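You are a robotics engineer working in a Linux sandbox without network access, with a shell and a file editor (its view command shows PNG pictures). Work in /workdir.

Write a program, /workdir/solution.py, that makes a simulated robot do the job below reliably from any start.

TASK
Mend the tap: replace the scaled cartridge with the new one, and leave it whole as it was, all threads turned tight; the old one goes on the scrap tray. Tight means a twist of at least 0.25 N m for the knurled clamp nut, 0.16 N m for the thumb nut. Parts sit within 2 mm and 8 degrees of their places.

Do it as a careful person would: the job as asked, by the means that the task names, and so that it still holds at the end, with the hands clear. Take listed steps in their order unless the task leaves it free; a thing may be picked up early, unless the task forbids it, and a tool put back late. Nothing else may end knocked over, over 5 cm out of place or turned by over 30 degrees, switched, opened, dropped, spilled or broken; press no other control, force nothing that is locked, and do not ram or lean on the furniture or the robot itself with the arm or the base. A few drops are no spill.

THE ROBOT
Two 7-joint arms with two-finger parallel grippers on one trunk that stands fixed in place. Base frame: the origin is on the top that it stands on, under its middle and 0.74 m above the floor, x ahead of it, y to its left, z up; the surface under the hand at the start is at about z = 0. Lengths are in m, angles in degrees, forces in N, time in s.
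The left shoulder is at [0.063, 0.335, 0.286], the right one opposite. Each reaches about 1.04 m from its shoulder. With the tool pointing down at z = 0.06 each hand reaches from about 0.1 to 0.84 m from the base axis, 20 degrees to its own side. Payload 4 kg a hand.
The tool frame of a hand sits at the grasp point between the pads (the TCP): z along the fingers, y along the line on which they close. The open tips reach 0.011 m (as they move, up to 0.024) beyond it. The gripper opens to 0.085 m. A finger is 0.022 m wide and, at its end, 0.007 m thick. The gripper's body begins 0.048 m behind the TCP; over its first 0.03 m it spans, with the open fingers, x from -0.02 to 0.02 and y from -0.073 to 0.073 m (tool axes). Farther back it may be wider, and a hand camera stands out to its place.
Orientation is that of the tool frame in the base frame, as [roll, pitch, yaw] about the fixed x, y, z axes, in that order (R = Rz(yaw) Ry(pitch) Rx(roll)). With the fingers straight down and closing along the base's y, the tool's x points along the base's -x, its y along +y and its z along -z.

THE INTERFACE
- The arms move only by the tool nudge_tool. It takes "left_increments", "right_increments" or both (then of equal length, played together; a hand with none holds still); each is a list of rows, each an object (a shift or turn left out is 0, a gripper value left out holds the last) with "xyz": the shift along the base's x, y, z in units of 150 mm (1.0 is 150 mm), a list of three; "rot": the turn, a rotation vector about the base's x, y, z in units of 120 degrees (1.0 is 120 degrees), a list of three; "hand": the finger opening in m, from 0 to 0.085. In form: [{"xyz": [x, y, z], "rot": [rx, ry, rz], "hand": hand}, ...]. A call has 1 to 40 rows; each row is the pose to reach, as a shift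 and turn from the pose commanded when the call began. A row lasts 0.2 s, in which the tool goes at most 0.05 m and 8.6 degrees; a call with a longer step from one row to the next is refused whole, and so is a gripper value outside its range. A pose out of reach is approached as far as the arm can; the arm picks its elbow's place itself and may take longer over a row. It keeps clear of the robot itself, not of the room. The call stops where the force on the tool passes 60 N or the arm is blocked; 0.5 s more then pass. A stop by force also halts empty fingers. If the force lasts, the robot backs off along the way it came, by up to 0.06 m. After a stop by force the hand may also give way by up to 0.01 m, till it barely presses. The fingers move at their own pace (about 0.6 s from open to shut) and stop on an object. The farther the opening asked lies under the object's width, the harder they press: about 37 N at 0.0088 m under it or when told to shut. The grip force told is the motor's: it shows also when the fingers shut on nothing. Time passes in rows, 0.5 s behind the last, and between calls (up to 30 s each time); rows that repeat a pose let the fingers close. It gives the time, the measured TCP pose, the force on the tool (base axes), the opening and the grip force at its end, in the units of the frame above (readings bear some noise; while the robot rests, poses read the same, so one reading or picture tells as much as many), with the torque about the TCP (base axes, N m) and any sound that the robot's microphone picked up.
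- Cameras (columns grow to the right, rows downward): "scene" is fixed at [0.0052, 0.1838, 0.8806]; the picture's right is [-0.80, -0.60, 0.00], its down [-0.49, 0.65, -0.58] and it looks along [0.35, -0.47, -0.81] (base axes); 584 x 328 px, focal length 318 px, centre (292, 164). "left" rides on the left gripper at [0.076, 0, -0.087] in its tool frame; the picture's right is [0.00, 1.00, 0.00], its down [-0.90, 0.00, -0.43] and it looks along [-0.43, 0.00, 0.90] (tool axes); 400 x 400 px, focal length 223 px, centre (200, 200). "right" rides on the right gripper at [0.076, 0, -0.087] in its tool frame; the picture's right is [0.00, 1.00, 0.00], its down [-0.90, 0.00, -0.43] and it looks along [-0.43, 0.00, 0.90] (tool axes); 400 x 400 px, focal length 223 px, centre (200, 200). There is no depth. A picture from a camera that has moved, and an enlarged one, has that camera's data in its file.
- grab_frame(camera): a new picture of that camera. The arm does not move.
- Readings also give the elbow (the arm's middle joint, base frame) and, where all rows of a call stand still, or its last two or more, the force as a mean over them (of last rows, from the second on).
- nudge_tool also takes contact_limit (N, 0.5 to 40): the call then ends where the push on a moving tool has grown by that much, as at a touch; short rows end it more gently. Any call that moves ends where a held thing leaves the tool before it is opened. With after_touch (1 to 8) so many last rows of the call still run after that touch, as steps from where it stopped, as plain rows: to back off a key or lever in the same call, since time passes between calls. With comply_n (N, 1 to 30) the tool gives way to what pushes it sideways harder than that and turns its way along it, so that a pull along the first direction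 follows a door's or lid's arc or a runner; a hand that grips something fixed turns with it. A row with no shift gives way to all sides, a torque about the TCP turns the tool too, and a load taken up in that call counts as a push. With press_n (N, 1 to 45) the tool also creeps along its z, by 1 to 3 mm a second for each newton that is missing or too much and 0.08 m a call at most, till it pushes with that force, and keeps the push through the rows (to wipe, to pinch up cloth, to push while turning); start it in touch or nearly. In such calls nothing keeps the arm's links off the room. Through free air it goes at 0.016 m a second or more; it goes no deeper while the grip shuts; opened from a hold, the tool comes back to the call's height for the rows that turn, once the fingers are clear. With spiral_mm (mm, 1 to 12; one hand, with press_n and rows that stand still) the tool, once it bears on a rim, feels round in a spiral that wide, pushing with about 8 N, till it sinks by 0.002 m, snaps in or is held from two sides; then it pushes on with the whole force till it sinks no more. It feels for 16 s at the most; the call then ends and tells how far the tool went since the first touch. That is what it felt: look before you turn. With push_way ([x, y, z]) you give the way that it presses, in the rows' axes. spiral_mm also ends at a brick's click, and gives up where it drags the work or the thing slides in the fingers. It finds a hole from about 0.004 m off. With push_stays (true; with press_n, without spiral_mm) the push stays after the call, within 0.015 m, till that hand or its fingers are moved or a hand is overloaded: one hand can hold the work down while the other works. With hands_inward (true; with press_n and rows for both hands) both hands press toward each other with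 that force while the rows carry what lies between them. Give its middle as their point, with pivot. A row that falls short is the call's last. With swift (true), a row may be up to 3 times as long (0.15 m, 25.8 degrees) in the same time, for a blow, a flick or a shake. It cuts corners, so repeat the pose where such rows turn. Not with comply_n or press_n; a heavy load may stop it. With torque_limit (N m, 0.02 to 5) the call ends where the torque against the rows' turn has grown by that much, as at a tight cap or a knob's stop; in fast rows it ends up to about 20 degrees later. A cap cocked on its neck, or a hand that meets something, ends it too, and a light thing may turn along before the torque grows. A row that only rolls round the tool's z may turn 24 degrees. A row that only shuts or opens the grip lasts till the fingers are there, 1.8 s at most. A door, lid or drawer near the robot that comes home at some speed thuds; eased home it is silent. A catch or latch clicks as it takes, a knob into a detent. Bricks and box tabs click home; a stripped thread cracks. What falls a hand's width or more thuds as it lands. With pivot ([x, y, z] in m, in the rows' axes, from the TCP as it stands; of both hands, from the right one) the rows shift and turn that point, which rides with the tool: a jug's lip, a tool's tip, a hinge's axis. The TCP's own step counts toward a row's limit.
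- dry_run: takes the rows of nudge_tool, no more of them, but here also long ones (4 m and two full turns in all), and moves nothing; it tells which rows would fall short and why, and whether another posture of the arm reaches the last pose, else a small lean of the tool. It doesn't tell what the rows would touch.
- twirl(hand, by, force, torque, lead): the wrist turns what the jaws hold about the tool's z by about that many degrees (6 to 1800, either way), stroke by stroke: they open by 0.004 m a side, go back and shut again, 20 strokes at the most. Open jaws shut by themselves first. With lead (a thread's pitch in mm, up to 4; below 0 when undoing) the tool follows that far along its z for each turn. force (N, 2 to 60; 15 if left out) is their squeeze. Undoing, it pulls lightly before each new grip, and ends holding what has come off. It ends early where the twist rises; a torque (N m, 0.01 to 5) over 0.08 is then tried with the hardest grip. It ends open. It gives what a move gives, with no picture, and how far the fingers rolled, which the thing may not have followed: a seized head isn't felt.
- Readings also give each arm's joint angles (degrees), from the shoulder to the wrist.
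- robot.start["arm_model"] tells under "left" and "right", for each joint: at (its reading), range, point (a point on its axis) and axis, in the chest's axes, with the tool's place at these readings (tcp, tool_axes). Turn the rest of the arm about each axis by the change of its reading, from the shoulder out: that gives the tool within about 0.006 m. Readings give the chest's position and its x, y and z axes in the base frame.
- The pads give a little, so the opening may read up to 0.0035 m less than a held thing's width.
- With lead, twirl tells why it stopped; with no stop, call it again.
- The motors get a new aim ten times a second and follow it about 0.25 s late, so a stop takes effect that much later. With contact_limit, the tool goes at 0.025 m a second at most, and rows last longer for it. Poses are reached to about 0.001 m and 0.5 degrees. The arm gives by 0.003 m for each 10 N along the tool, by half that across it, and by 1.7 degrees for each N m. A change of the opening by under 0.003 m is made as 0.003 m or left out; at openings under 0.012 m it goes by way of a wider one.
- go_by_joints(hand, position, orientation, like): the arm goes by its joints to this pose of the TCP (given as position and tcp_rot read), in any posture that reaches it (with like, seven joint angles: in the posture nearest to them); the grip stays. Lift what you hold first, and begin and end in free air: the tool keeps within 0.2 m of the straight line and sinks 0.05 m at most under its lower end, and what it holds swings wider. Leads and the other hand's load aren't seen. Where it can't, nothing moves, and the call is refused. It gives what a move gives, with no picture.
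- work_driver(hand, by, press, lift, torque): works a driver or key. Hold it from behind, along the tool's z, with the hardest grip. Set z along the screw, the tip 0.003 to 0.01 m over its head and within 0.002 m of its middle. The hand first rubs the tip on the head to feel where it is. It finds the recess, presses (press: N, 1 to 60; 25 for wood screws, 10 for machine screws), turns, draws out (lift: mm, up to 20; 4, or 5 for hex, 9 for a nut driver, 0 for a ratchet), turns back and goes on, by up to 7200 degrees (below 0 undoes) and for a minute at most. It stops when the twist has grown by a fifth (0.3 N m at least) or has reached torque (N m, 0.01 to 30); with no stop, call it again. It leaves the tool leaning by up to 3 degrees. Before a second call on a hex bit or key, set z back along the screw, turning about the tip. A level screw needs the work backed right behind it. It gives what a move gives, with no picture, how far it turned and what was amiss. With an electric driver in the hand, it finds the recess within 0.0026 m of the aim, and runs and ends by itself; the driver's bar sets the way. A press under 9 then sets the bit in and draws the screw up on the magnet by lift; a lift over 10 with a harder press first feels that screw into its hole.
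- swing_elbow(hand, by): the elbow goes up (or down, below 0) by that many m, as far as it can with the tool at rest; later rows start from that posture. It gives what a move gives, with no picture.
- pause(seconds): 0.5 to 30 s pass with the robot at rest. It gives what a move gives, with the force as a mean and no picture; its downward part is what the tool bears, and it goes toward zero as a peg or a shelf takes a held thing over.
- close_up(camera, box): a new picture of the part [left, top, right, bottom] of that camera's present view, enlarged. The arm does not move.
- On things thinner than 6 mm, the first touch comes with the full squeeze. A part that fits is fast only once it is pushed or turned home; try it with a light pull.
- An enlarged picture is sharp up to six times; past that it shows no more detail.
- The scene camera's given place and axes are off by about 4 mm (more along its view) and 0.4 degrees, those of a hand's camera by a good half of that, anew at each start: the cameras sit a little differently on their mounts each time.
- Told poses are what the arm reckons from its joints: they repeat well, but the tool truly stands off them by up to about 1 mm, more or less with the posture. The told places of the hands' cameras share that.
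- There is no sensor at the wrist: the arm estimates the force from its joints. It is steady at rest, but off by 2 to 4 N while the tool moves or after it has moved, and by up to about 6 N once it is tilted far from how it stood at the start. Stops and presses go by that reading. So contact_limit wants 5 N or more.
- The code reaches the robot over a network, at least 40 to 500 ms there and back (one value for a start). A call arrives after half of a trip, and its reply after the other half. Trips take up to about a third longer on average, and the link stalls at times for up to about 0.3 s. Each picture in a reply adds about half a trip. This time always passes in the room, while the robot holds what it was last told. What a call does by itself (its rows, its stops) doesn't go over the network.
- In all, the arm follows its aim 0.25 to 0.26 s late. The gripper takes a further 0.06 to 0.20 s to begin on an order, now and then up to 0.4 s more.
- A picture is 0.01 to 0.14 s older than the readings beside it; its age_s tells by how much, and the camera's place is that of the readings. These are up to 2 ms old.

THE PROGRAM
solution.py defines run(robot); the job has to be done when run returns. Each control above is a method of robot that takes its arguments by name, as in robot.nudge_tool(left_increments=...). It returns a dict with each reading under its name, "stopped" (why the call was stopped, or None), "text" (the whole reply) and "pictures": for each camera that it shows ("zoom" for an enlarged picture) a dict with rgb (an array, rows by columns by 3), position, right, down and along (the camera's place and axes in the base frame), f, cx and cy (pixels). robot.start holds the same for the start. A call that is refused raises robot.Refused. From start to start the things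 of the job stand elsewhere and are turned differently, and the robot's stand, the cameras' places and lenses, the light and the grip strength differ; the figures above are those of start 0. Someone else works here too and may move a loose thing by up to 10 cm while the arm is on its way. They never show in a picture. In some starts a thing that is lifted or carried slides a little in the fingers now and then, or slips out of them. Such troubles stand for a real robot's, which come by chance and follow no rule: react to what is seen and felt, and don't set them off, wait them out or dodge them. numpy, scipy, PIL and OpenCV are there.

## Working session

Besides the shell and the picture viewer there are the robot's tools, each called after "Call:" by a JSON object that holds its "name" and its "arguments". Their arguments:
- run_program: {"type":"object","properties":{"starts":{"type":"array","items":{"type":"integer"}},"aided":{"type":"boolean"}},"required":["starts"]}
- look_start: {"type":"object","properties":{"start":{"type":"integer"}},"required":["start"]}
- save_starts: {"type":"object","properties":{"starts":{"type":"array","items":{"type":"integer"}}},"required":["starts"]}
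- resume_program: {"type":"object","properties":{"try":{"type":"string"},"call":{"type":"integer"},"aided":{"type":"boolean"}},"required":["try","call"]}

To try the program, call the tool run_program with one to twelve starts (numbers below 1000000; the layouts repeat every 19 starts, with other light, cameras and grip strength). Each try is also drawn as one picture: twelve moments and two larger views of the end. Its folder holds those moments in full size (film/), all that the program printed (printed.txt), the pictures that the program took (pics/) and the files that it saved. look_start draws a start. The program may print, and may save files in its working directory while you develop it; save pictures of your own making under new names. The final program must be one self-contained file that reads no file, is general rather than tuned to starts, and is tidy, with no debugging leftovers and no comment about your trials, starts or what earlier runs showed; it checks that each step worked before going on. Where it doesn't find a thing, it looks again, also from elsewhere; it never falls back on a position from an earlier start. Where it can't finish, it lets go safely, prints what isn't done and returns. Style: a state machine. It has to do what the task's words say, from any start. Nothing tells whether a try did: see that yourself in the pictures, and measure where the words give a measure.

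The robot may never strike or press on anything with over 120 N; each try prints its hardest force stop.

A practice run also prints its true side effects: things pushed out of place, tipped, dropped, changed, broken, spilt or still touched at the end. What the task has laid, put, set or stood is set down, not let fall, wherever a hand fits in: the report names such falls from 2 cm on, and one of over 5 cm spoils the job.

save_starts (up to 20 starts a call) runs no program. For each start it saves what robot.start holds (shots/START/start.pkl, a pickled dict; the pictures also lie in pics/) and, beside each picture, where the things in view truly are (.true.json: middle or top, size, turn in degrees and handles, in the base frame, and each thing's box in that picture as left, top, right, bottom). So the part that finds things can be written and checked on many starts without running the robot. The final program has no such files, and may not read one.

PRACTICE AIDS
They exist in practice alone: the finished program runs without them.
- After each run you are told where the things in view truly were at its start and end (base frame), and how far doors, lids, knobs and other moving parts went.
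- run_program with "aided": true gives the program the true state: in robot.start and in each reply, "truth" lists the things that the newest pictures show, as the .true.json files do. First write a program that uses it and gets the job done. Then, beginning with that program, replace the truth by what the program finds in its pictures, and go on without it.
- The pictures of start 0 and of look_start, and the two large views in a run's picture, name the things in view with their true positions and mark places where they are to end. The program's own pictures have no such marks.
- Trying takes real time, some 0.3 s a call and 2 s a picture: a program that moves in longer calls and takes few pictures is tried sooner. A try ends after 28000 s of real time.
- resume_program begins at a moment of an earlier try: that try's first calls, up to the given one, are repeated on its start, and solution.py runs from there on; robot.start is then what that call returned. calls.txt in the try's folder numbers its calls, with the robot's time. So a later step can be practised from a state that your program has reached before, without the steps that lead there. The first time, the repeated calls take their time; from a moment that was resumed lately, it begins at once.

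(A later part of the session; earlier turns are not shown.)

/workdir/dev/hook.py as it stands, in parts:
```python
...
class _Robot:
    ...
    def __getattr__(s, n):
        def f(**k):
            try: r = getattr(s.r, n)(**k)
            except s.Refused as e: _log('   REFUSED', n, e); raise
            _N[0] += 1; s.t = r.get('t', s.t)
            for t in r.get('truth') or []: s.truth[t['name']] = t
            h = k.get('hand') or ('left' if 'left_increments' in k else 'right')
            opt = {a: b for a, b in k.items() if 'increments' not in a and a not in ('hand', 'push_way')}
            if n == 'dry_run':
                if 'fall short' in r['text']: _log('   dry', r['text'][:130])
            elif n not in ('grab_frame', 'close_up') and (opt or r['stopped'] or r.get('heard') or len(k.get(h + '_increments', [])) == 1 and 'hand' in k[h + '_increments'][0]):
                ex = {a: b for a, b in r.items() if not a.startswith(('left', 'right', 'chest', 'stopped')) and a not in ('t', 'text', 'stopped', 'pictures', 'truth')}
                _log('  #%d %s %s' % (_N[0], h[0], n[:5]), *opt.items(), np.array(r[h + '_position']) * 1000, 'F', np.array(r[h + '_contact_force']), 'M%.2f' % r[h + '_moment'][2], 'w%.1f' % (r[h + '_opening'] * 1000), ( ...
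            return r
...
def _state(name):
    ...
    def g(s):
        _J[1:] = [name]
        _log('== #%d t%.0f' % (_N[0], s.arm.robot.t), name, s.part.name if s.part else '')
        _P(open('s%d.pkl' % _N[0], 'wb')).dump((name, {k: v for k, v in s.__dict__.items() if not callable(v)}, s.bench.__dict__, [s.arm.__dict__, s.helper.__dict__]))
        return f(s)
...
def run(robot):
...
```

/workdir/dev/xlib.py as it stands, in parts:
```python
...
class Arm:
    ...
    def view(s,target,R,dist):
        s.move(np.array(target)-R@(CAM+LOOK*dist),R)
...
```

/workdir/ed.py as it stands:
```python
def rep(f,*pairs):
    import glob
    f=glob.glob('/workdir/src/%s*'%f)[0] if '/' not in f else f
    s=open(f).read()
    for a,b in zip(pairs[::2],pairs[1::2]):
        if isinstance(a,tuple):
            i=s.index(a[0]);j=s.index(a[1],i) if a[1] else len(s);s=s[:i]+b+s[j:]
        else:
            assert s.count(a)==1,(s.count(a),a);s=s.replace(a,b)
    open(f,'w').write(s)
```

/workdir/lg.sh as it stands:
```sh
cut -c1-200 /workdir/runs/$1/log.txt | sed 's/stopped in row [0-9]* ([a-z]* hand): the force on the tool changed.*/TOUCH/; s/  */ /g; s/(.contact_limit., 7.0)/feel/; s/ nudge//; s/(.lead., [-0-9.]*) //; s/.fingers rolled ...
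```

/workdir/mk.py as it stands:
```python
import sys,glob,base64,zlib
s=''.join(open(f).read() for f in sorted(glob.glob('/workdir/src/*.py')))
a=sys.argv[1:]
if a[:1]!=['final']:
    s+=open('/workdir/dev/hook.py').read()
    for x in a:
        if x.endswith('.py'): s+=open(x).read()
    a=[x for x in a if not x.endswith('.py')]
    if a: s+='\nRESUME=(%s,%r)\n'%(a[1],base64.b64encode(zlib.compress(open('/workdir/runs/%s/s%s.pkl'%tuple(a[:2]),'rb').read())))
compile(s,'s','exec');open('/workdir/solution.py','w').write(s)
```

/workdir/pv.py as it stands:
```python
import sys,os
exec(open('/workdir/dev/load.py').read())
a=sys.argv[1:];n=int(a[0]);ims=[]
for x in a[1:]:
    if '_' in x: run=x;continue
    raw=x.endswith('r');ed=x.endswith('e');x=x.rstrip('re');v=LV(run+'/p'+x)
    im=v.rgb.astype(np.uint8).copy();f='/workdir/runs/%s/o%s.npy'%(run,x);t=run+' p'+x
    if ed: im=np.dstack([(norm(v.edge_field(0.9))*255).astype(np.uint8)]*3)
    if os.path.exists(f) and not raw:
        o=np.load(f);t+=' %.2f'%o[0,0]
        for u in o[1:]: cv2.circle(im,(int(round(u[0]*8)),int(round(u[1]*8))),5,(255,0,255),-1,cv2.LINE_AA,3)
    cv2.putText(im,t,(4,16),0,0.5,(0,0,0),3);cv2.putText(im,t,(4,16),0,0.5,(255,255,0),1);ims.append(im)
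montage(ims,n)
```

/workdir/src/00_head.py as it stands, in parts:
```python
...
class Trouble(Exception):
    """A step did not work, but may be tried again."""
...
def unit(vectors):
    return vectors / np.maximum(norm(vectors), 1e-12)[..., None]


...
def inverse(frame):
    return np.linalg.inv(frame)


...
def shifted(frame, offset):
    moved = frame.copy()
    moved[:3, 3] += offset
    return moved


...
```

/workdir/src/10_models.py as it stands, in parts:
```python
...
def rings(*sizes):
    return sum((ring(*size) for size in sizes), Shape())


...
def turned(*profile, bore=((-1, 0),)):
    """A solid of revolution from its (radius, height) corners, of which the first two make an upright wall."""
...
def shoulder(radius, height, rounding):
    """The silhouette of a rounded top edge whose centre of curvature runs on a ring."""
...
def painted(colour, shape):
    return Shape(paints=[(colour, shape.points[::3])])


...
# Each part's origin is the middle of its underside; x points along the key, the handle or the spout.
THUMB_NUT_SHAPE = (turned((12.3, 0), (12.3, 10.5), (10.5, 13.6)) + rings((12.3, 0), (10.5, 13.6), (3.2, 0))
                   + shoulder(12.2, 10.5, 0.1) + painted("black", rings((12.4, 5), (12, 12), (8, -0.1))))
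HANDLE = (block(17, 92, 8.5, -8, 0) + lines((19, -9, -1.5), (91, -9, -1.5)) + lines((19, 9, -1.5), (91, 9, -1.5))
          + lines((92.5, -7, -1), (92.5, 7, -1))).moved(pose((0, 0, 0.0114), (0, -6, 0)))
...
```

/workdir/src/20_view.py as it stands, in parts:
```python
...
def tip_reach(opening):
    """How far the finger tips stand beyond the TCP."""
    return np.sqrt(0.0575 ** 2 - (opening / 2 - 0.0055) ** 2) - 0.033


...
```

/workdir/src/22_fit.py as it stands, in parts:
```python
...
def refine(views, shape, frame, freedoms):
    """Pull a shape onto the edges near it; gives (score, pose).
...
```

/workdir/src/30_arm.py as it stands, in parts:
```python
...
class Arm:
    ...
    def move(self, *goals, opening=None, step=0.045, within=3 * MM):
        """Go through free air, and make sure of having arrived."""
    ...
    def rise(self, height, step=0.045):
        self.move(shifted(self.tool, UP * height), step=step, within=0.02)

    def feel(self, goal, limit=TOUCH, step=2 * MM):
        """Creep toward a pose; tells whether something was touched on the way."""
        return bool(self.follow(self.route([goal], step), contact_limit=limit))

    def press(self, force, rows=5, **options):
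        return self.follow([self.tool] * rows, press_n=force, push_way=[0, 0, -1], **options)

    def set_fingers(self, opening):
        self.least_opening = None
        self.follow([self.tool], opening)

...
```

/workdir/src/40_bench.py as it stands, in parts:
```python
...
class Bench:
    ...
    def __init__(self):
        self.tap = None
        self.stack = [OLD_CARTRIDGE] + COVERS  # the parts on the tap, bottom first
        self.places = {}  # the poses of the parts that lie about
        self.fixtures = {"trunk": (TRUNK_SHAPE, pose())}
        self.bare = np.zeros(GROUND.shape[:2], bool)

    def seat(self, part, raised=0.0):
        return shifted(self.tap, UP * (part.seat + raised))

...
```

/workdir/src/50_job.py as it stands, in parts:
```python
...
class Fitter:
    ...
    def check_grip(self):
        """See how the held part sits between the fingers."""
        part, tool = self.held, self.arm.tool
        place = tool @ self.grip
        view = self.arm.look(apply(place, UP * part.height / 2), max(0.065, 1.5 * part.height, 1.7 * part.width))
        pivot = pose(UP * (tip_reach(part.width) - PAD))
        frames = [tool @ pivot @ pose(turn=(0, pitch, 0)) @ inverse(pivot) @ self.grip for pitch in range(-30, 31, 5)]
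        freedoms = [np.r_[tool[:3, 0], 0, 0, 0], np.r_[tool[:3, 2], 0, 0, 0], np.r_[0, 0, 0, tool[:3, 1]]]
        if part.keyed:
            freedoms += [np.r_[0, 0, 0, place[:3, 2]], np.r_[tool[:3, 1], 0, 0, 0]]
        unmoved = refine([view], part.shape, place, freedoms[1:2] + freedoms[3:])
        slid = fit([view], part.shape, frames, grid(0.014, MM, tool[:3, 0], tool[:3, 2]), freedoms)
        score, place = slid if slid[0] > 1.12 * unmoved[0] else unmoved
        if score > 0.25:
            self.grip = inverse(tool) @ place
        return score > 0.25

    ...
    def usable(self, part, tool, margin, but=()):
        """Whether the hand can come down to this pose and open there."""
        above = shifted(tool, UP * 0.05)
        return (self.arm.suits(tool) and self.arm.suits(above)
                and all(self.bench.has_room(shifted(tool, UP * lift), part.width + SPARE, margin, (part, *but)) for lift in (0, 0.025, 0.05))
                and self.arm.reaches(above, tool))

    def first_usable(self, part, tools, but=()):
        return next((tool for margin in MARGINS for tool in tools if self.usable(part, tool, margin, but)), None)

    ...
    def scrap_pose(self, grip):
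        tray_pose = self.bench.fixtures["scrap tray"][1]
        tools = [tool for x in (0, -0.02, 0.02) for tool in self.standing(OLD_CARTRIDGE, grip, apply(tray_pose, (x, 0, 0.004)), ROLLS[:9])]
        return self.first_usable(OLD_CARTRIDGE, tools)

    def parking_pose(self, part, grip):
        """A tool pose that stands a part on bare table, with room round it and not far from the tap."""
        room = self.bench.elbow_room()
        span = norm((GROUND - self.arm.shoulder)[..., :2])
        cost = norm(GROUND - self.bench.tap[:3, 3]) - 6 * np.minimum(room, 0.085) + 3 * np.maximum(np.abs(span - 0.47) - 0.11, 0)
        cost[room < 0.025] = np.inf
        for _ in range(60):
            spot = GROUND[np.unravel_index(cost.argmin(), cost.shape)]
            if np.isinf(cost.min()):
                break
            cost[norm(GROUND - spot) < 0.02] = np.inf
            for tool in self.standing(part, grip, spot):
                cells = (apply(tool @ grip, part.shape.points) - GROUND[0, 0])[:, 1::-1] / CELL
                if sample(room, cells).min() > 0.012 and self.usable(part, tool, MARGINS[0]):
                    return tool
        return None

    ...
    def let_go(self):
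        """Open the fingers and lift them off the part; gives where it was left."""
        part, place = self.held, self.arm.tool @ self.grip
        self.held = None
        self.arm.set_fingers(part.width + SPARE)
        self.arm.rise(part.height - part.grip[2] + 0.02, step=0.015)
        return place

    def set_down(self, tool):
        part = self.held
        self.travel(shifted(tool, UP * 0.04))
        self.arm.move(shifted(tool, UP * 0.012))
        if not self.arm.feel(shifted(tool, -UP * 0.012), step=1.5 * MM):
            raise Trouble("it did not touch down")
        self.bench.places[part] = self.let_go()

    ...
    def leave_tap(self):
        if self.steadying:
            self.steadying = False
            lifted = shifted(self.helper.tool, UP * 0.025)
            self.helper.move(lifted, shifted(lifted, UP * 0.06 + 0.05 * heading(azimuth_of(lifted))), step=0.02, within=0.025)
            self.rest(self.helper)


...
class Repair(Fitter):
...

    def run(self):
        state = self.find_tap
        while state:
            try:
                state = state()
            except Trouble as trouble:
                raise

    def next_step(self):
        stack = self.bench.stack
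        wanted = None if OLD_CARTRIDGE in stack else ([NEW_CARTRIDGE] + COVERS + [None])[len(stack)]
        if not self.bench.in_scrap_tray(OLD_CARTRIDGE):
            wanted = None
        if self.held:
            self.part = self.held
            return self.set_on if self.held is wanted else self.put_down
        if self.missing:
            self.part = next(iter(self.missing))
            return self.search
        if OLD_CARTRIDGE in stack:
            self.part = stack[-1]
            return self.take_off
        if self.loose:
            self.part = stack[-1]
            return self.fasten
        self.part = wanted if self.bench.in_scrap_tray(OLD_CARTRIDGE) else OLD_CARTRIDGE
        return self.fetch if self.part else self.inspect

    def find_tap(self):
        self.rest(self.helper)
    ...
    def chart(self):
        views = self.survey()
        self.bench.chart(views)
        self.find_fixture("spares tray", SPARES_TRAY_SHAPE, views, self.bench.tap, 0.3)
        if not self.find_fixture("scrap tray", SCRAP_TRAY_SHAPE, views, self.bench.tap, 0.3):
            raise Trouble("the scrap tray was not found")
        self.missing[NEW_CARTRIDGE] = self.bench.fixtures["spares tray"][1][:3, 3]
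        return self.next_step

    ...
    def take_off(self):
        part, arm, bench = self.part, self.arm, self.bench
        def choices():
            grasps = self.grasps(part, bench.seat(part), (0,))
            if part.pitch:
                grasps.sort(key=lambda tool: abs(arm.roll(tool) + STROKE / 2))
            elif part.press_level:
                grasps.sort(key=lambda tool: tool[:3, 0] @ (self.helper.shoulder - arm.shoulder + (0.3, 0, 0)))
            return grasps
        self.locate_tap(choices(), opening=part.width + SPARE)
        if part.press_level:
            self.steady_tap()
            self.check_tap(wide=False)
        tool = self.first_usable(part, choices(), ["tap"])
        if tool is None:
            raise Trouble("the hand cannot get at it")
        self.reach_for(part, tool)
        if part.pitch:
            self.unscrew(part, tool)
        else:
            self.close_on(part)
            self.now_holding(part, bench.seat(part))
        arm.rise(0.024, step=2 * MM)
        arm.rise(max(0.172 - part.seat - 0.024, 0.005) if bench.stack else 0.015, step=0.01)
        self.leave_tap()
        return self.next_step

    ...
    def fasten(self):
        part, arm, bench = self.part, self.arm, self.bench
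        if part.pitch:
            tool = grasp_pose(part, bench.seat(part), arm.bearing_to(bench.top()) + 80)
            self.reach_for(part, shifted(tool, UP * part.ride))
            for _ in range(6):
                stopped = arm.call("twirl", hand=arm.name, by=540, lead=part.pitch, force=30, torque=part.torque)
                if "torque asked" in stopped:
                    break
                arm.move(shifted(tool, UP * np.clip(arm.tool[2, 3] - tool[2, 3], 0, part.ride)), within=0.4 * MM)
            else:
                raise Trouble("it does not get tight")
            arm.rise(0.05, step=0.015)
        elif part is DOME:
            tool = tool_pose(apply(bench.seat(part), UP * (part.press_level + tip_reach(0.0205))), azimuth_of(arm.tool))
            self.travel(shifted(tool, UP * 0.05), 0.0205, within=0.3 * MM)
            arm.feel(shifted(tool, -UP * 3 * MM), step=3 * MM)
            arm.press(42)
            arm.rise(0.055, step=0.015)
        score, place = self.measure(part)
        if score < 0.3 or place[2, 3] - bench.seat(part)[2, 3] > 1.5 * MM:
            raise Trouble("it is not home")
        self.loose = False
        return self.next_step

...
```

```bash
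cd /workdir; sh lg.sh 023_start0 | grep -v 'check_tap hunt\|check_grip fit'
```

```text
== #54 t0 take_off thumb nut
 check_tap fit p[2] 0.53 [ 308.3 -140.3 0.4] y-179.7 l0.0 1.1s
 #63 l feel [ 307.6 -140.6 178.6] F [ 1. 1. -0.9] M-0.02 w39.6 
 #66 l [ 308.4 -140.1 179.3] F [ 0.8 0.8 -0.7] M-0.22 w24.8 
 #67 l ('torque_limit', 0.7) [ 308.8 -139.9 179.9] F [ 1.4 2.1 -1.6] M-0.11 w24.8 
 #68 l feel [ 308.8 -139.9 179.9] F [ 1.8 2.4 -2. ] M-0.08 w24.8 TOUCH
 #70 l [ 307.9 -140.5 179.8] F [ 0.8 1.6 -1.4] M-0.17 w40.0 
 #74 l [ 308. -140.2 180.1] F [ 1.1 1.8 -0.5] M-0.15 w24.4 
 #75 l ('torque_limit', 0.7) [ 308.8 -139.8 180.8] F [2.7 2.9 1. ] M-0.10 w24.4 
 #76 l feel [ 308.8 -139.9 180.8] F [1.2 2.1 0.4] M-0.06 w24.4 TOUCH
 #78 l [ 307.2 -140.9 180.5] F [ 2.5 1. -0.6] M-0.11 w40.4 
 #80 l [ 308.3 -140.3 180. ] F [ 1.2 0.1 -1. ] M-0.04 w24.0 
 #81 l ('torque_limit', 0.7) [ 308.8 -139.8 180.7] F [ 5.3 2.4 -1.5] M-0.07 w24.0 
 #82 l feel [ 308.8 -139.8 180.7] F [ 3.5 1.5 -1.5] M-0.06 w24.0 TOUCH
 #84 l [ 307. -141. 180.6] F [ 1.9 1. -0.8] M0.00 w40.0 
 #88 l [ 308.3 -140.2 180.6] F [ 1.5 2. -0.2] M0.06 w24.8 
 #89 l ('torque_limit', 0.7) [ 308.7 -139.9 181.3] F [ 3.9 3. -1.9] M-0.01 w24.8 
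 #90 l feel [ 308.7 -140. 181.4] F [ 2.8 0.7 -2.1] M0.02 w24.8 TOUCH
 #92 l [ 307.8 -141.7 181.2] F [ 1.5 1.8 -2. ] M0.08 w40.0 
 #96 l [ 308.5 -140.4 181.3] F [2.4 3.2 0.6] M0.08 w24.8 
 #97 l ('torque_limit', 0.7) [ 308.8 -140.5 181.8] F [ 1. 0.6 -0.5] M-0.11 w24.4 
 #98 l feel [ 308.8 -140.5 181.8] F [ 0.7 0.8 -0.8] M-0.11 w24.4 TOUCH
 #100 l [ 308.6 -140.3 181.7] F [ 0.5 0.7 -0.4] M-0.19 w40.4 
 #102 l [ 308. -140.2 181.8] F [ 2.1 1.7 -1.2] M-0.18 w24.4 
 #103 l ('torque_limit', 0.7) [ 308.6 -139.8 182.6] F [4.2 2.2 0. ] M0.09 w24.0 
 #104 l feel [ 307.6 -141.1 189.9] F [ 2.1 0.6 -0.7] M-0.11 w24.0 
== #106 t213 put_down thumb nut
 grip [ 0. 0. 26.63] pitch 0.0 spin 2.9 -> [ 0. 0. 25.63] pitch 0.0 spin 2.9 True
 #111 l feel [415.7 39.7 27.4] F [1.2 3. 0.1] M0.14 w24.0 TOUCH
 #112 l [415.7 39.7 27.3] F [1.5 2.9 0. ] M0.14 w40.0 
 check_place fit p[4] 0.60 [415.3 40.2 0. ] y-36.8 l0.0 0.1s
== #116 t224 take_off lever
 check_tap fit p[6] 0.38 [ 307.5 -140.3 0.4] y179.9 l0.0 1.3s
 #125 l feel [ 276.5 -140. 168.1] F [ 0.8 1.3 -1. ] M0.08 w34.0 
 #126 l [ 276.9 -140. 168. ] F [ 1.3 1. -0.5] M0.03 w19.2 
== #128 t240 put_down lever
 grip [35.45 0. 23.54] pitch -10.5 spin 180.0 -> [36.41 0.45 22.79] pitch -13.6 spin 179.7 True
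 #133 l feel [ 95.2 -138.4 28.6] F [0.8 1.7 0.1] M0.17 w19.2 TOUCH
 #134 l [ 95.2 -138.4 28.5] F [ 0.6 1.5 -0.5] M0.18 w34.0 
 check_place fit p[8] 0.63 [ 97.5 -173.6 3.1] y94.2 l10.0 0.4s
== #138 t251 take_off dome cover
 check_tap fit p[10] 0.47 [ 308.7 -140.1 0.4] y180.0 l0.0 0.9s
 #146 r feel [ 318.9 -157.8 45.3] F [-1.3 -1.1 1.3] M-0.34 w85.3 TOUCH
 #147 r ('press_n', 40) ('push_stays', True) [ 318.8 -157.7 45.1] F [-1.7 -1.3 41. ] M-0.45 w85.6 
 check_tap fit p[11] 0.49 [ 308.8 -140.1 0.4] y180.0 l0.0 1.4s
 #153 l feel [ 308.4 -139.9 134.4] F [ 1.6 2.3 -0.6] M0.16 w64.0 
 #154 l [ 308.6 -140. 134.9] F [2. 2.2 1.8] M0.15 w47.6 
 #155 l [ 308.5 -139.7 158.7] F [ 1.4 2.1 -2. ] M-0.08 w47.6 {'heard': 'pop'}
== #159 t291 put_down dome cover
 grip [-0.16 0. 32.51] pitch 0.1 spin 102.5 -> [-0.16 0. 32.7 ] pitch 0.1 spin 102.5 True
 #164 l feel [405.2 134.6 32.9] F [3. 0.2 0.9] M-0.07 w47.6 TOUCH
 #165 l [405.3 134.6 32.8] F [3.1 0.4 1.2] M-0.07 w63.3 
 check_place fit p[13] 0.61 [405.1 134.8 0. ] y72.1 l0.0 0.2s
== #169 t303 take_off clamp nut
 check_tap fit p[15] 0.62 [ 308.4 -140.3 0.4] y-179.7 l0.0 1.0s
 #178 l feel [ 307.7 -140. 135.2] F [0.8 1.8 0.6] M0.13 w56.4 
 #182 l [ 308.5 -140.2 135.5] F [1.9 5.5 0.5] M0.02 w40.0 
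 #183 l ('torque_limit', 0.7) [ 308.7 -139.8 136.3] F [4. 5.1 0.2] M0.02 w40.0 
 #184 l feel [ 308.7 -139.8 136.3] F [ 4.3 4.5 -0.9] M0.03 w40.0 TOUCH
 #186 l [ 308.6 -140. 136.3] F [ 1.5 1.4 -1.2] M0.03 w56.0 
 #190 l [ 308.3 -140.4 135.3] F [ 0. -0.5 0.6] M0.10 w39.6 
 #191 l ('torque_limit', 0.7) [ 308.8 -139.8 136.5] F [3.1 4.5 0.4] M-0.03 w39.6 
 #192 l feel [ 308.8 -139.8 136.5] F [2.1 2.8 0.2] M-0.02 w39.6 TOUCH
 #194 l [ 308.3 -141.2 136.5] F [1.7 2.7 0.4] M-0.08 w56.4 
 #196 l [ 308. -140.1 137.6] F [2.1 3.4 0.6] M-0.01 w39.6 
 #197 l ('torque_limit', 0.7) [ 308.9 -139.9 138.5] F [ 3.1 -0.1 2.9] M-0.08 w39.6 
 #198 l feel [ 308.9 -139.9 138.5] F [ 2.6 -1.2 0. ] M-0.02 w39.6 TOUCH
 #200 l [ 308.9 -139.9 138.5] F [ 1.5 -1.1 -0.7] M-0.03 w56.4 
 #204 l [ 308.7 -140.3 139. ] F [2. 1.8 0.6] M0.02 w40.0 
 #205 l ('torque_limit', 0.7) [ 308.5 -139.9 140.1] F [2. 3.1 1.9] M-0.20 w40.0 
 #206 l feel [ 308.5 -139.9 140.1] F [ 1.6 3.6 -2.8] M-0.14 w40.0 TOUCH
 #208 l [ 309.3 -140.9 140.2] F [ 1.9 1.5 -2.1] M-0.02 w56.0 
 #212 l [ 308.9 -140.1 139.9] F [ 2.6 2.7 -0.4] M0.03 w39.6 
 #213 l ('torque_limit', 0.7) [ 308.5 -140.7 140.6] F [ 1.8 0.5 -1.1] M0.12 w39.6 
 #214 l feel [ 309.6 -140.1 148.9] F [ 1.3 1.1 -2.8] M0.02 w39.6 
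== #216 t416 put_down clamp nut
 grip [ 0. 0. 26.64] pitch -0.0 spin 2.9 -> [ 0. -0. 28.25] pitch -0.0 spin 2.9 True
 #221 l feel [130.2 -19.5 28.1] F [1.7 1.4 0.3] M0.12 w39.6 TOUCH
 #222 l [130.2 -19.5 28.1] F [ 2. 1. -0.1] M0.12 w56.4 
 check_place fit p[17] 0.64 [130.6 -19.9 0. ] y-36.3 l0.0 0.2s
== #226 t427 take_off scaled cartridge
 check_tap fit p[19] 0.62 [ 308.6 -140.4 0.4] y180.0 l0.0 0.7s
 #234 r feel [ 318.5 -157.6 45.2] F [-1.9 0.6 0.1] M-0.15 w85.3 TOUCH
 #235 r ('press_n', 40) ('push_stays', True) [ 318.5 -157.5 45. ] F [-2.1 -0.1 40. ] M-0.31 w85.6 
 check_tap fit p[20] 0.59 [ 308.6 -140.4 0.4] y180.0 l0.0 0.7s
 #241 l feel [ 308.3 -140. 143.2] F [1.9 0. 1. ] M0.16 w41.6 
 #242 l [ 308.4 -140. 143.3] F [ 2.3 -0.3 1.1] M0.17 w24.4 
== #247 t464 put_down scaled cartridge
 grip [-0.34 0. 46.91] pitch 0.0 spin 102.8 -> [-0.34 -0.08 48.17] pitch 0.0 spin 104.3 True
 #252 l feel [490.3 79.3 47.4] F [ 0.8 -0.1 -1.2] M0.17 w24.4 TOUCH
 #253 l [490.3 79.3 47.3] F [ 0.5 -0.1 -1.6] M0.17 w41.3 
 check_place fit p[22] 0.59 [489. 79.4 0. ] y70.5 l0.0 0.4s
== #257 t477 fetch scaled cartridge
 check_place fit p[23] 0.60 [489.5 79.3 0. ] y71.1 l0.0 0.4s
 #296 l feel [487.1 80.1 47. ] F [ 2.6 2.3 -0.2] M0.08 w41.3 
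 #297 l [487.2 80.2 47.2] F [ 2.2 1.7 -0.5] M0.08 w24.4 
== #298 t492 put_down scaled cartridge
 grip [-5.52 0. 46.94] pitch 9.7 spin 101.7 -> [-5.52 0.47 45.42] pitch 9.7 spin 102.2 True
 #303 l feel [ 253.1 -358.7 51.1] F [0.1 0. 0.3] M0.20 w24.4 TOUCH
 #304 l [ 252.4 -357.8 51.2] F [-0.1 -0.3 -1. ] M0.17 w41.3 
 check_place fit p[25] 0.38 [ 252.9 -360.7 4. ] y6.4 l0.0 0.5s
== #308 t505 fetch new cartridge
 check_place fit p[26] 0.70 [268.2 7.9 4. ] y-178.9 l0.0 0.3s
 #319 l feel [267.9 7.3 49.3] F [ 0.3 0.6 -1.9] M0.26 w41.3 
 #320 l [267.8 7.5 49.3] F [ 0.2 0.3 -1.6] M0.25 w24.8 
== #321 t520 set_on new cartridge
 check_tap fit p[28] 0.69 [ 308.4 -140.2 0.4] y179.9 l0.0 0.2s
 grip [-0.18 0. 45.3 ] pitch 0.1 spin -121.0 -> [-0.18 0.68 44.17] pitch 0.1 spin -120.2 True
 #333 l feel [ 308.8 -140.5 141.4] F [-0.4 0.2 0.5] M0.00 w24.8 TOUCH
 #334 l ('press_n', 15) [ 308.9 -140.5 141.4] F [-2.4 4.4 14.1] M-0.01 w24.8 
 #335 l [ 308.8 -140.4 141.3] F [-0.5 0.3 -0.4] M-0.02 w41.3 
== #336 t536 fasten new cartridge
 measure fit p[30, 31] 0.64 [ 308.7 -140.2 96.1] y179.4 l0.5 1.4s
== #342 t544 fetch clamp nut
 check_place fit p[32] 0.62 [130.3 -19.8 0. ] y-36.3 l0.0 0.2s
 #361 l feel [130.4 -20. 26.2] F [ 1.7 0.4 -1.9] M0.10 w56.4 
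 #362 l [130.4 -20.1 26.3] F [ 1.4 0.1 -2. ] M0.09 w39.6 
== #363 t559 set_on clamp nut
 check_tap fit p[34] 0.69 [ 308.7 -140.4 0.4] y180.0 l0.0 0.7s
 grip [-0.25 0. 26.3 ] pitch 0.0 spin 2.9 -> [-0.25 -0. 25.62] pitch 0.0 spin 2.9 True
 #375 l feel [ 308.5 -140.2 138.7] F [2.6 1.1 0.1] M0.22 w39.2 TOUCH
 #376 l [ 308.5 -140.1 138.6] F [2.9 1. 0.2] M0.21 w56.4 
== #377 t577 fasten clamp nut
 #379 l feel [ 309. -140.1 141.5] F [ 2.1 2.1 -1.2] M-0.01 w56.4 
 #380 l twirl ('by', 540) ('force', 30) ('torque', 0.38) [ 308. -140.6 140. ] F [ 1.7 -1.4 0.8] M-0.08 w58.4 {540.0, 'strokes': 4}
 #384 l twirl ('by', 540) ('force', 30) ('torque', 0.38) [ 309.2 -139.4 139.4] F [ 1.2 1.1 -2.2] M0.03 w58.8 the twist at the wrist rose to the torque asked for {507
 measure fit p[36, 37] 0.64 [ 309.1 -140.4 107.9] y180.0 l0.4 1.5s
== #391 t678 fetch dome cover
 check_place fit p[38] 0.50 [405.2 134.7 0. ] y72.1 l0.0 0.2s
 #401 l feel [405.9 134.1 32.6] F [ 0.9 -1.1 -2. ] M0.20 w64.0 
 #402 l [405.8 134.6 32.7] F [ 0.5 -0.5 -1.7] M0.05 w47.6 
== #403 t692 set_on dome cover
 check_tap fit p[40] 0.65 [ 309. -140.3 0.4] y179.8 l0.0 0.8s
 grip [-0.63 0. 32.7 ] pitch 0.1 spin 102.4 -> [-0.63 0. 31.55] pitch 0.1 spin 102.4 True
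 #415 l feel [ 309.7 -139.8 154.7] F [ 2.2 2.1 -0.3] M0.08 w47.6 
 #416 l feel [ 309.9 -140.4 135.6] F [2.9 4.2 5.6] M0.13 w47.6 
 #417 l ('press_n', 15) [ 310.1 -140.5 135.4] F [ 0.7 8.4 16.1] M0.15 w47.6 
 #418 l [ 309.8 -140.2 135.5] F [ 2.3 0.9 -2. ] M0.05 w63.3 
== #419 t714 fasten dome cover
 #423 l feel [ 309. -140.2 163.2] F [0.8 0.6 0.5] M0.12 w20.4 TOUCH
 #424 l ('press_n', 42) [ 309.3 -140.5 161.6] F [-4.7 11.4 40.3] M0.07 w19.6 {'heard': 'snap'}
 #425 l [ 308.7 -139.9 186.6] F [ 1.5 0.6 -0.4] M-0.47 w20.0 stopped in row 4 (left hand): the held thing left the tool; the comman 
!! TROUBLE the left hand did not arrive. stopped in row 4 (left hand): the held thing left the tool; the commanded pose is now the measured one
Traceback (most recent call last):
<run_path>.Trouble: the left hand did not arrive. stopped in row 4 (left hand): the held thing left the tool; the commanded pose is now the measured one

END cpu 30
```

```bash
cd /workdir && cat > /tmp/e.py <<'E'
import sys; sys.path.insert(0,'/workdir')
from ed import rep
rep('50','''            arm.press(42)
''','''            arm.press(45)
            arm.set_fingers(0.04)
''','tip_reach(0.0205)','tip_reach(0.0215)','0.05), 0.0205','0.05), 0.0215')
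rep('dev/hook.py',"(opt or r['stopped'] or r.get('heard') or len(k.get(h + '_increments', [])) == 1 and 'hand' in k[h + '_increments'][0])",
 "(opt or r['stopped'] or r.get('heard') or len(k.get(h + '_increments', [])) == 1 and k[h + '_increments'][0].get('hand') == 0) and (r.get('heard') or 'unscrew' not in [x.name for x in traceback.extract_stack()] or 'torque_limit' in k)")
E
python /tmp/e.py; tail -3 runs/023_start0/calls.txt | cut -c1-150;  python mk.py 023_start0 419
```

```text
423 721.3 s nudge_tool
424 723.4 s nudge_tool
425 724.6 s nudge_tool
```

Call:
{"name": "resume_program", "arguments": {"try": "023_start0", "call": 419, "aided": true}}

```text
start 0: the program ran to its end; ended at 939 s after 96 calls; force stops 0; side effects: none; picture: runs/024_start0/film.png
truly, at the start (base frame, m): new cartridge middle [0.266, 0.008, 0.036], turned -88.0 degrees; tap lever middle [0.27, -0.14, 0.149], turned -90.0 degrees; dome cover middle [0.308, -0.14, 0.12], turned -90.0 degrees; thumb nut middle [0.308, -0.14, 0.159], turned -90.0 degrees; scrap tray middle [0.248, -0.362, 0.014], turned -21.0 degrees; mixer tap leaflet middle [0.561, -0.24, 0.133], turned -91.0 degrees; folded blue t-shirt middle [0.594, 0.244, 0.03], turned 91.0 degrees; folded grey t-shirt middle [0.598, 0.251, 0.01], turned 89.0 degrees; spare mixer tap middle [0.29, -0.14, 0.058], turned -90.0 degrees; blue spares tray middle [0.267, 0.028, 0.006], turned -88.0 degrees; yellow whale t-shirt middle [0.604, -0.547, 0.033], its own corners (two of the hem, then the upper outer ends) [[0.692, -0.512, 0.013], [0.61, -0.507, 0.002], [0.527, -0.479, 0.004], [0.639, -0.639, 0.001]], the middle of its top edge [0.523, -0.585, 0.006], 21% lying open
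truly, at the end (base frame, m): new cartridge middle [0.307, -0.14, 0.128], turned -90.0 degrees; tap lever middle [0.271, -0.14, 0.149], turned -91.0 degrees; dome cover middle [0.308, -0.14, 0.12], turned -150.0 degrees; thumb nut middle [0.308, -0.14, 0.159], turned -129.0 degrees; scaled cartridge middle [0.254, -0.36, 0.036], turned 98.0 degrees; scrap tray middle [0.248, -0.362, 0.014], turned -21.0 degrees
```

```bash
cd /workdir; sh lg.sh 024_start0 | grep -v 'check_tap hunt\|check_grip fit'
```

```text
== #419 t0 fasten dome cover
 #423 l feel [ 309.2 -140.2 163. ] F [0.7 1.4 4.6] M0.12 w21.2 
 #424 l ('press_n', 45) [ 309.9 -141.9 161.6] F [-5.1 10.9 42.4] M0.03 w23.2 {'heard': 'snap'}
 measure fit p[1, 2] 0.51 [ 309.4 -140.4 102.4] y179.8 l0.6 1.3s
== #433 t734 fetch lever
 check_place fit p[3] 0.63 [ 97.4 -173.7 3.1] y94.1 l10.0 0.4s
 #444 l feel [ 94.9 -141.2 26.5] F [ 0.3 2.3 -2.4] M0.10 w34.0 
 #445 l [ 94.8 -141.2 26.8] F [ 0. 2.3 -2.1] M0.10 w18.8 
== #446 t747 set_on lever
 check_tap fit p[5] 0.51 [ 309. -140.3 0.4] y179.8 l0.0 1.5s
 grip [32.68 0. 23.64] pitch -10.1 spin 180.0 -> [31.94 0.54 23.16] pitch -9.8 spin 179.8 True
 #458 l feel [ 281.3 -140.4 166.7] F [-0.2 0.9 -1.5] M0.11 w18.8 TOUCH
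== #460 t764 fasten lever
 measure fit p[7, 8] 0.63 [ 309.4 -140.4 138.8] y179.7 l3.2 2.5s
== #466 t770 fetch thumb nut
 check_place fit p[9] 0.54 [415.1 40. 0. ] y-36.8 l0.0 0.1s
 #477 l feel [415.1 40. 26.8] F [ 1.2 0.9 -1. ] M0.15 w40.0 
 #478 l [415.5 39.7 26.8] F [ 2.2 1.3 -1.6] M0.01 w24.0 
== #479 t785 set_on thumb nut
 check_tap fit p[11] 0.51 [ 308.7 -140.6 0.4] y-179.7 l0.0 1.2s
 grip [-0.53 0. 26.8 ] pitch 0.1 spin 2.9 -> [ 2.01 0. 24.78] pitch -1.1 spin 2.9 True
 #491 l feel [ 308.9 -140.2 181.7] F [ 3.6 0.4 -0.5] M0.10 w24.0 TOUCH
== #493 t799 fasten thumb nut
 #497 l feel [ 309. -140.4 182.4] F [ 0.9 2.3 -1.4] M0.12 w40.0 
 #498 l twirl ('by', 540) ('force', 30) ('torque', 0.26) [ 309.1 -140.2 180.9] F [ 0.3 0.2 -1.1] M0.00 w36.0 {540.0, 'strokes': 4}
 #502 l twirl ('by', 540) ('force', 30) ('torque', 0.26) [ 309.1 -140.2 179.7] F [ 0.9 2. -1.4] M-0.15 w36.0 {540.0, 'strokes': 4}
 #506 l twirl ('by', 540) ('force', 30) ('torque', 0.26) [ 309.1 -139.4 179.1] F [-0.4 1.7 -2. ] M0.04 w36.4 the twist at the wrist rose to the torque asked for {344
 measure fit p[13, 14] 0.57 [ 308.7 -140.4 152.3] y-179.7 l0.9 1.3s
== #513 t930 inspect 
END cpu 13
```

View /workdir/runs/024_start0/film.png

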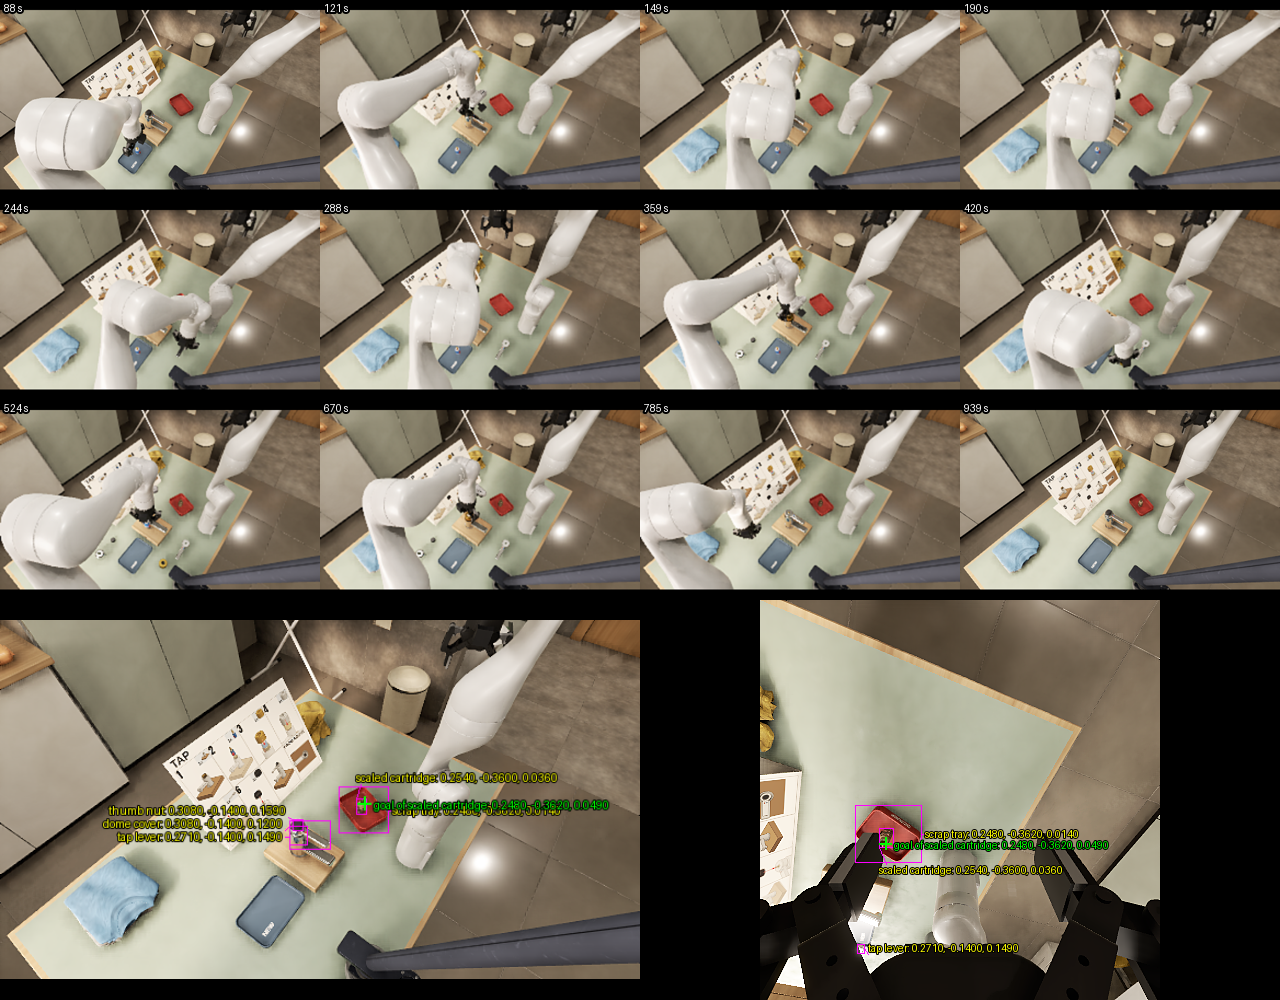

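```bash
cd /workdir && python pv.py 4 024_start0 12 12r 11 6
```

```text
(no output)
```

View /workdir/v/a.png

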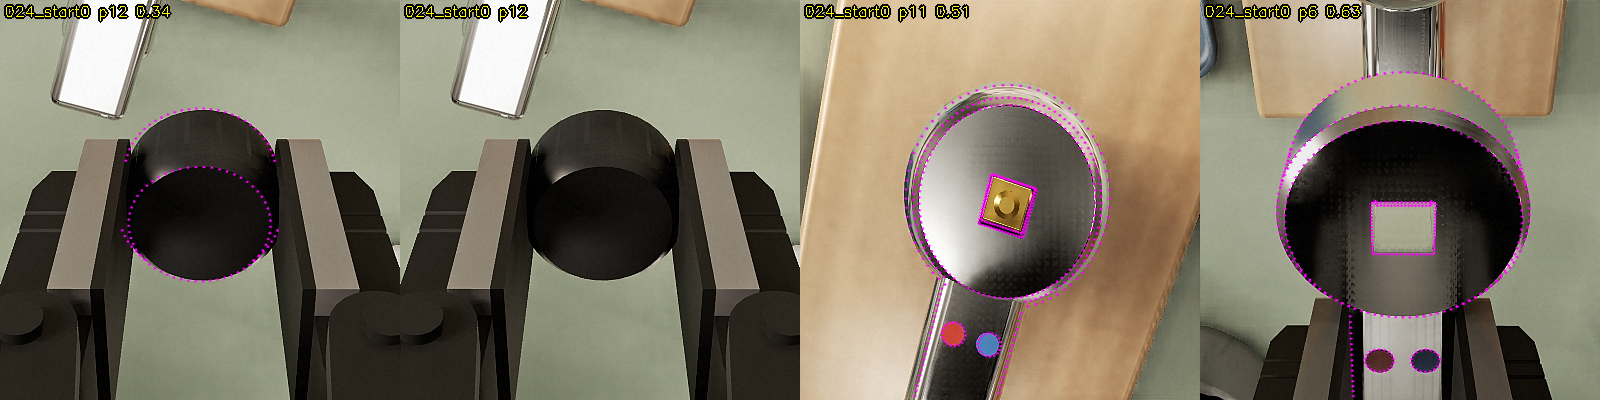

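```bash
cd /workdir && cat > /tmp/e.py <<'E'
import sys; sys.path.insert(0,'/workdir')
from ed import rep
rep('10',('THUMB_NUT_SHAPE =','HANDLE ='),'''THUMB_NUT_SHAPE = (turned((12.1, 0), (12.1, 11.5), (10.6, 13.6)) + rings((12.1, 0), (10.6, 13.6), (3.2, 0))
                   + shoulder(12, 11.5, 0.1) + painted("black", rings((12.2, 5), (11.9, 12.5), (8, -0.1))))
''')
rep('50','''        unmoved = refine([view], part.shape, place, freedoms[1:2] + freedoms[3:])
''','''        across = unit(np.cross(place[:3, 3] - view.eye, tool[:3, 1]))
        unmoved = refine([view], part.shape, place, [np.r_[across, 0, 0, 0]] + freedoms[3:])
''',
('        self.arm.move(shifted(tool, UP * 0.012))\n        if not self.arm.feel(shifted(tool, -UP * 0.012)','        self.bench.places[part] = self.let_go()'),
'''        if self.arm.feel(shifted(tool, UP * 0.01), step=4 * MM):
            self.bench.charted = False
            raise Trouble("something is in the way")
        if not self.arm.feel(shifted(tool, -UP * 0.012), step=1.5 * MM):
            raise Trouble("it did not touch down")
''',
('    def run(self):','        stack = self.bench.stack'),'''    def run(self):
        state = self.find_tap
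        while state:
            try:
                state = state()
            except (Trouble, self.arm.robot.Refused) as trouble:
                self.failures[state, self.part] += 1
                if self.failures[state, self.part] > 2:
                    return
                state = self.recover

    def recover(self):
        """Get the hands clear after a step has failed."""
        arm = self.arm
        if self.held and not arm.least_opening:
            self.missing[self.held], self.held = arm.tool[:3, 3], None
        if not self.held:
            arm.set_fingers(min(arm.opening + SPARE, OPEN))
        if arm.tool[2, 3] < 0.23:
            arm.rise(min(0.24 - arm.tool[2, 3], 0.1), step=0.01)
        self.leave_tap()
        return self.next_step

    def next_step(self):
        if self.bench.tap is None:
            return self.find_tap
        if not self.bench.charted:
            return self.chart
''',
'''        self.missing[NEW_CARTRIDGE] = self.bench.fixtures["spares tray"][1][:3, 3]
''','''        if self.part is None:
            self.missing[NEW_CARTRIDGE] = self.bench.fixtures["spares tray"][1][:3, 3]
        self.bench.charted = True
''',
'''        tool = self.first_usable(part, choices(), ["tap"])
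        if tool is None:
''','''        tool = None
        if part is OLD_CARTRIDGE:
            tool = next((tool for tilt in (0, 10, 20, 30) for tool in choices(tilt)[:5]
                         if self.scrap_pose(inverse(tool) @ bench.seat(part)) is not None
                         and self.usable(part, tool, MARGINS[0], ["tap"])), None)
        if tool is None:
            tool = self.first_usable(part, choices(), ["tap"])
        if tool is None:
''','''        def choices():
            grasps = self.grasps(part, bench.seat(part), (0,))''','''
        def choices(tilt=0):
            grasps = self.grasps(part, bench.seat(part), (tilt,))''',
"        cost[room < 0.025] = np.inf","        cost += 2 * np.maximum(0.17 - GROUND[..., 0], 0)\n        cost[room < 0.025] = np.inf")
rep('40',"        self.bare = np.zeros(GROUND.shape[:2], bool)\n","        self.bare = np.zeros(GROUND.shape[:2], bool)\n        self.charted = False\n")
rep('dev/hook.py',"if not callable(v)}","if not callable(v) and k != 'failures'}","*a)\nTrouble","a[0][:70])\nTrouble")
E
python /tmp/e.py; python mk.py
```

```text
(no output)
```

Call:
{"name": "run_program", "arguments": {"starts": [1,2,3,6], "aided": true}}

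```text
start 1: the program ran to its end; ended at 1079 s after 903 calls; force stops 0; side effects: tap lever is still touched; picture: runs/025_start1/film.png
truly, at the start (base frame, m): new cartridge middle [0.171, 0.06, 0.036], turned -93.0 degrees; tap lever middle [0.171, -0.09, 0.149], turned -90.0 degrees; dome cover middle [0.208, -0.09, 0.12], turned -90.0 degrees; thumb nut middle [0.208, -0.09, 0.159], turned -90.0 degrees; scrap tray middle [0.185, -0.251, 0.014], turned 84.0 degrees; mixer tap leaflet middle [0.475, -0.115, 0.133], turned -103.0 degrees; yellow whale t-shirt middle [0.504, -0.497, 0.033], its own corners (two of the hem, then the upper outer ends) [[0.593, -0.462, 0.013], [0.51, -0.457, 0.002], [0.427, -0.429, 0.004], [0.54, -0.589, 0.001]], the middle of its top edge [0.423, -0.535, 0.006], 21% lying open; spare mixer tap middle [0.191, -0.09, 0.058], turned -90.0 degrees
truly, at the end (base frame, m): new cartridge middle [0.208, -0.088, 0.128], turned -91.0 degrees; tap lever middle [0.15, -0.093, 0.231], turned -89.0 degrees; knurled clamp nut middle [0.209, -0.088, 0.12], turned -28.0 degrees; dome cover middle [0.209, -0.088, 0.12], turned 113.0 degrees; thumb nut middle [0.319, 0.065, 0.007], turned 52.0 degrees; scaled cartridge middle [0.191, -0.255, 0.036], turned 106.0 degrees; scrap tray middle [0.185, -0.251, 0.014], turned 84.0 degrees; spare mixer tap middle [0.192, -0.088, 0.058], turned -89.0 degrees; blue spares tray middle [0.174, 0.08, 0.006], turned -93.0 degrees; mixer tap leaflet middle [0.475, -0.115, 0.133], turned -103.0 degrees
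!! 873 ['set_on'] lever the tap does not look as it should
!! 888 ['set_on'] lever the tap does not look as it should
!! 903 ['set_on'] lever the tap does not look as it should

start 2: the program ran to its end; ended at 368 s after 189 calls; force stops 0; side effects: spare tap is still touched; picture: runs/025_start2/film.png
truly, at the start (base frame, m): new cartridge middle [0.419, 0.3, 0.036], turned -136.0 degrees; tap lever middle [0.304, 0.205, 0.149], turned -135.0 degrees; dome cover middle [0.331, 0.178, 0.12], turned -135.0 degrees; thumb nut middle [0.331, 0.178, 0.159], turned -135.0 degrees; scrap tray middle [0.161, 0.115, 0.014], turned -86.0 degrees; mixer tap leaflet middle [0.499, -0.013, 0.133], turned -136.0 degrees; spare mixer tap middle [0.319, 0.191, 0.058], turned -135.0 degrees; blue spares tray middle [0.434, 0.313, 0.006], turned -136.0 degrees; yellow whale t-shirt middle [0.252, -0.319, 0.033], its own corners (two of the hem, then the upper outer ends) [[0.34, -0.357, 0.013], [0.284, -0.295, 0.002], [0.246, -0.216, 0.004], [0.213, -0.409, 0.001]], the middle of its top edge [0.168, -0.288, 0.006], 21% lying open
truly, at the end (base frame, m): new cartridge middle [0.419, 0.3, 0.036], turned -136.0 degrees; tap lever middle [0.168, -0.056, 0.007], turned -21.0 degrees; knurled clamp nut middle [0.331, 0.178, 0.12], turned -135.0 degrees; dome cover middle [0.331, 0.178, 0.12], turned -135.0 degrees; thumb nut middle [0.255, -0.015, 0.007], turned 102.0 degrees; scaled cartridge middle [0.33, 0.179, 0.128], turned -135.0 degrees; scrap tray middle [0.161, 0.115, 0.014], turned -86.0 degrees; spare mixer tap middle [0.319, 0.19, 0.058], turned -135.0 degrees; blue spares tray middle [0.434, 0.313, 0.006], turned -136.0 degrees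; mixer tap leaflet middle [0.499, -0.013, 0.133], turned -136.0 degrees
!! 151 ['take_off'] dome cover the fingers met something on their way down
!! 171 ['take_off'] dome cover the fingers met something on their way down
!! 189 ['take_off'] dome cover the fingers met something on their way down

start 3: the program ran to its end; ended at 261 s after 142 calls; force stops 0; side effects: none; picture: runs/025_start3/film.png
truly, at the start (base frame, m): new cartridge middle [0.241, 0.363, 0.036], turned -87.0 degrees; tap lever middle [0.22, 0.21, 0.149], turned -90.0 degrees; dome cover middle [0.258, 0.21, 0.12], turned -90.0 degrees; thumb nut middle [0.258, 0.21, 0.159], turned -90.0 degrees; scrap tray middle [0.164, -0.004, 0.014], turned 171.0 degrees; mixer tap leaflet middle [0.512, 0.212, 0.133], turned -85.0 degrees; spare mixer tap middle [0.24, 0.21, 0.058], turned -90.0 degrees; yellow whale t-shirt middle [0.554, -0.197, 0.033], its own corners (two of the hem, then the upper outer ends) [[0.642, -0.162, 0.013], [0.56, -0.157, 0.002], [0.477, -0.129, 0.004], [0.589, -0.289, 0.001]], the middle of its top edge [0.473, -0.235, 0.006], 21% lying open; folded blue t-shirt middle [0.544, 0.594, 0.03], turned 91.0 degrees; blue spares tray middle [0.242, 0.383, 0.006], turned -87.0 degrees; folded grey t-shirt middle [0.548, 0.601, 0.01], turned 89.0 degrees
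truly, at the end (base frame, m): new cartridge middle [0.241, 0.363, 0.036], turned -87.0 degrees; tap lever middle [0.22, 0.21, 0.147], turned -90.0 degrees; dome cover middle [0.258, 0.21, 0.12], turned -90.0 degrees; thumb nut middle [0.255, 0.036, 0.007], turned 67.0 degrees; scrap tray middle [0.163, -0.005, 0.014], turned 171.0 degrees; spare mixer tap middle [0.241, 0.21, 0.058], turned -90.0 degrees; mixer tap leaflet middle [0.512, 0.212, 0.133], turned -85.0 degrees; blue spares tray middle [0.242, 0.383, 0.006], turned -87.0 degrees; yellow whale t-shirt middle [0.554, -0.197, 0.033], its own corners (two of the hem, then the upper outer ends) [[0.642, -0.162, 0.013], [0.56, -0.157, 0.002], [0.477, -0.129, 0.004], [0.589, -0.289, 0.001]], the middle of its top edge [0.473, -0.235, 0.006], 21% lying open
!! 109 ['put_down'] thumb nut it slipped out of the fingers
!! 120 ['search'] thumb nut it was not found
!! 131 ['search'] thumb nut it was not found
!! 142 ['search'] thumb nut it was not found

start 6: the program ran to its end; ended at 1216 s after 1097 calls; force stops 0; side effects: none; picture: runs/025_start6/film.png
truly, at the start (base frame, m): new cartridge middle [0.244, -0.027, 0.036], turned -96.0 degrees; tap lever middle [0.221, -0.19, 0.149], turned -90.0 degrees; dome cover middle [0.258, -0.19, 0.12], turned -90.0 degrees; thumb nut middle [0.258, -0.19, 0.159], turned -90.0 degrees; scrap tray middle [0.213, -0.444, 0.014], turned 9.0 degrees; mixer tap leaflet middle [0.502, -0.239, 0.133], turned -81.0 degrees; yellow whale t-shirt middle [0.554, -0.597, 0.033], its own corners (two of the hem, then the upper outer ends) [[0.643, -0.562, 0.013], [0.56, -0.557, 0.002], [0.477, -0.529, 0.004], [0.59, -0.689, 0.001]], the middle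 of its top edge [0.473, -0.635, 0.006], 21% lying open; spare mixer tap middle [0.241, -0.19, 0.058], turned -90.0 degrees; blue spares tray middle [0.248, -0.007, 0.006], turned -96.0 degrees; folded blue t-shirt middle [0.544, 0.194, 0.03], turned 91.0 degrees
truly, at the end (base frame, m): new cartridge middle [0.257, -0.189, 0.128], turned -90.0 degrees; tap lever middle [0.221, -0.189, 0.149], turned -90.0 degrees; dome cover middle [0.259, -0.189, 0.12], turned 111.0 degrees; thumb nut middle [0.259, -0.189, 0.159], turned 100.0 degrees; scaled cartridge middle [0.218, -0.445, 0.036], turned 103.0 degrees; scrap tray middle [0.213, -0.444, 0.014], turned 9.0 degrees
!! 359 ['take_off'] scaled cartridge the fingers met something on their way down
!! 485 ['take_off'] scaled cartridge the fingers met something on their way down
```

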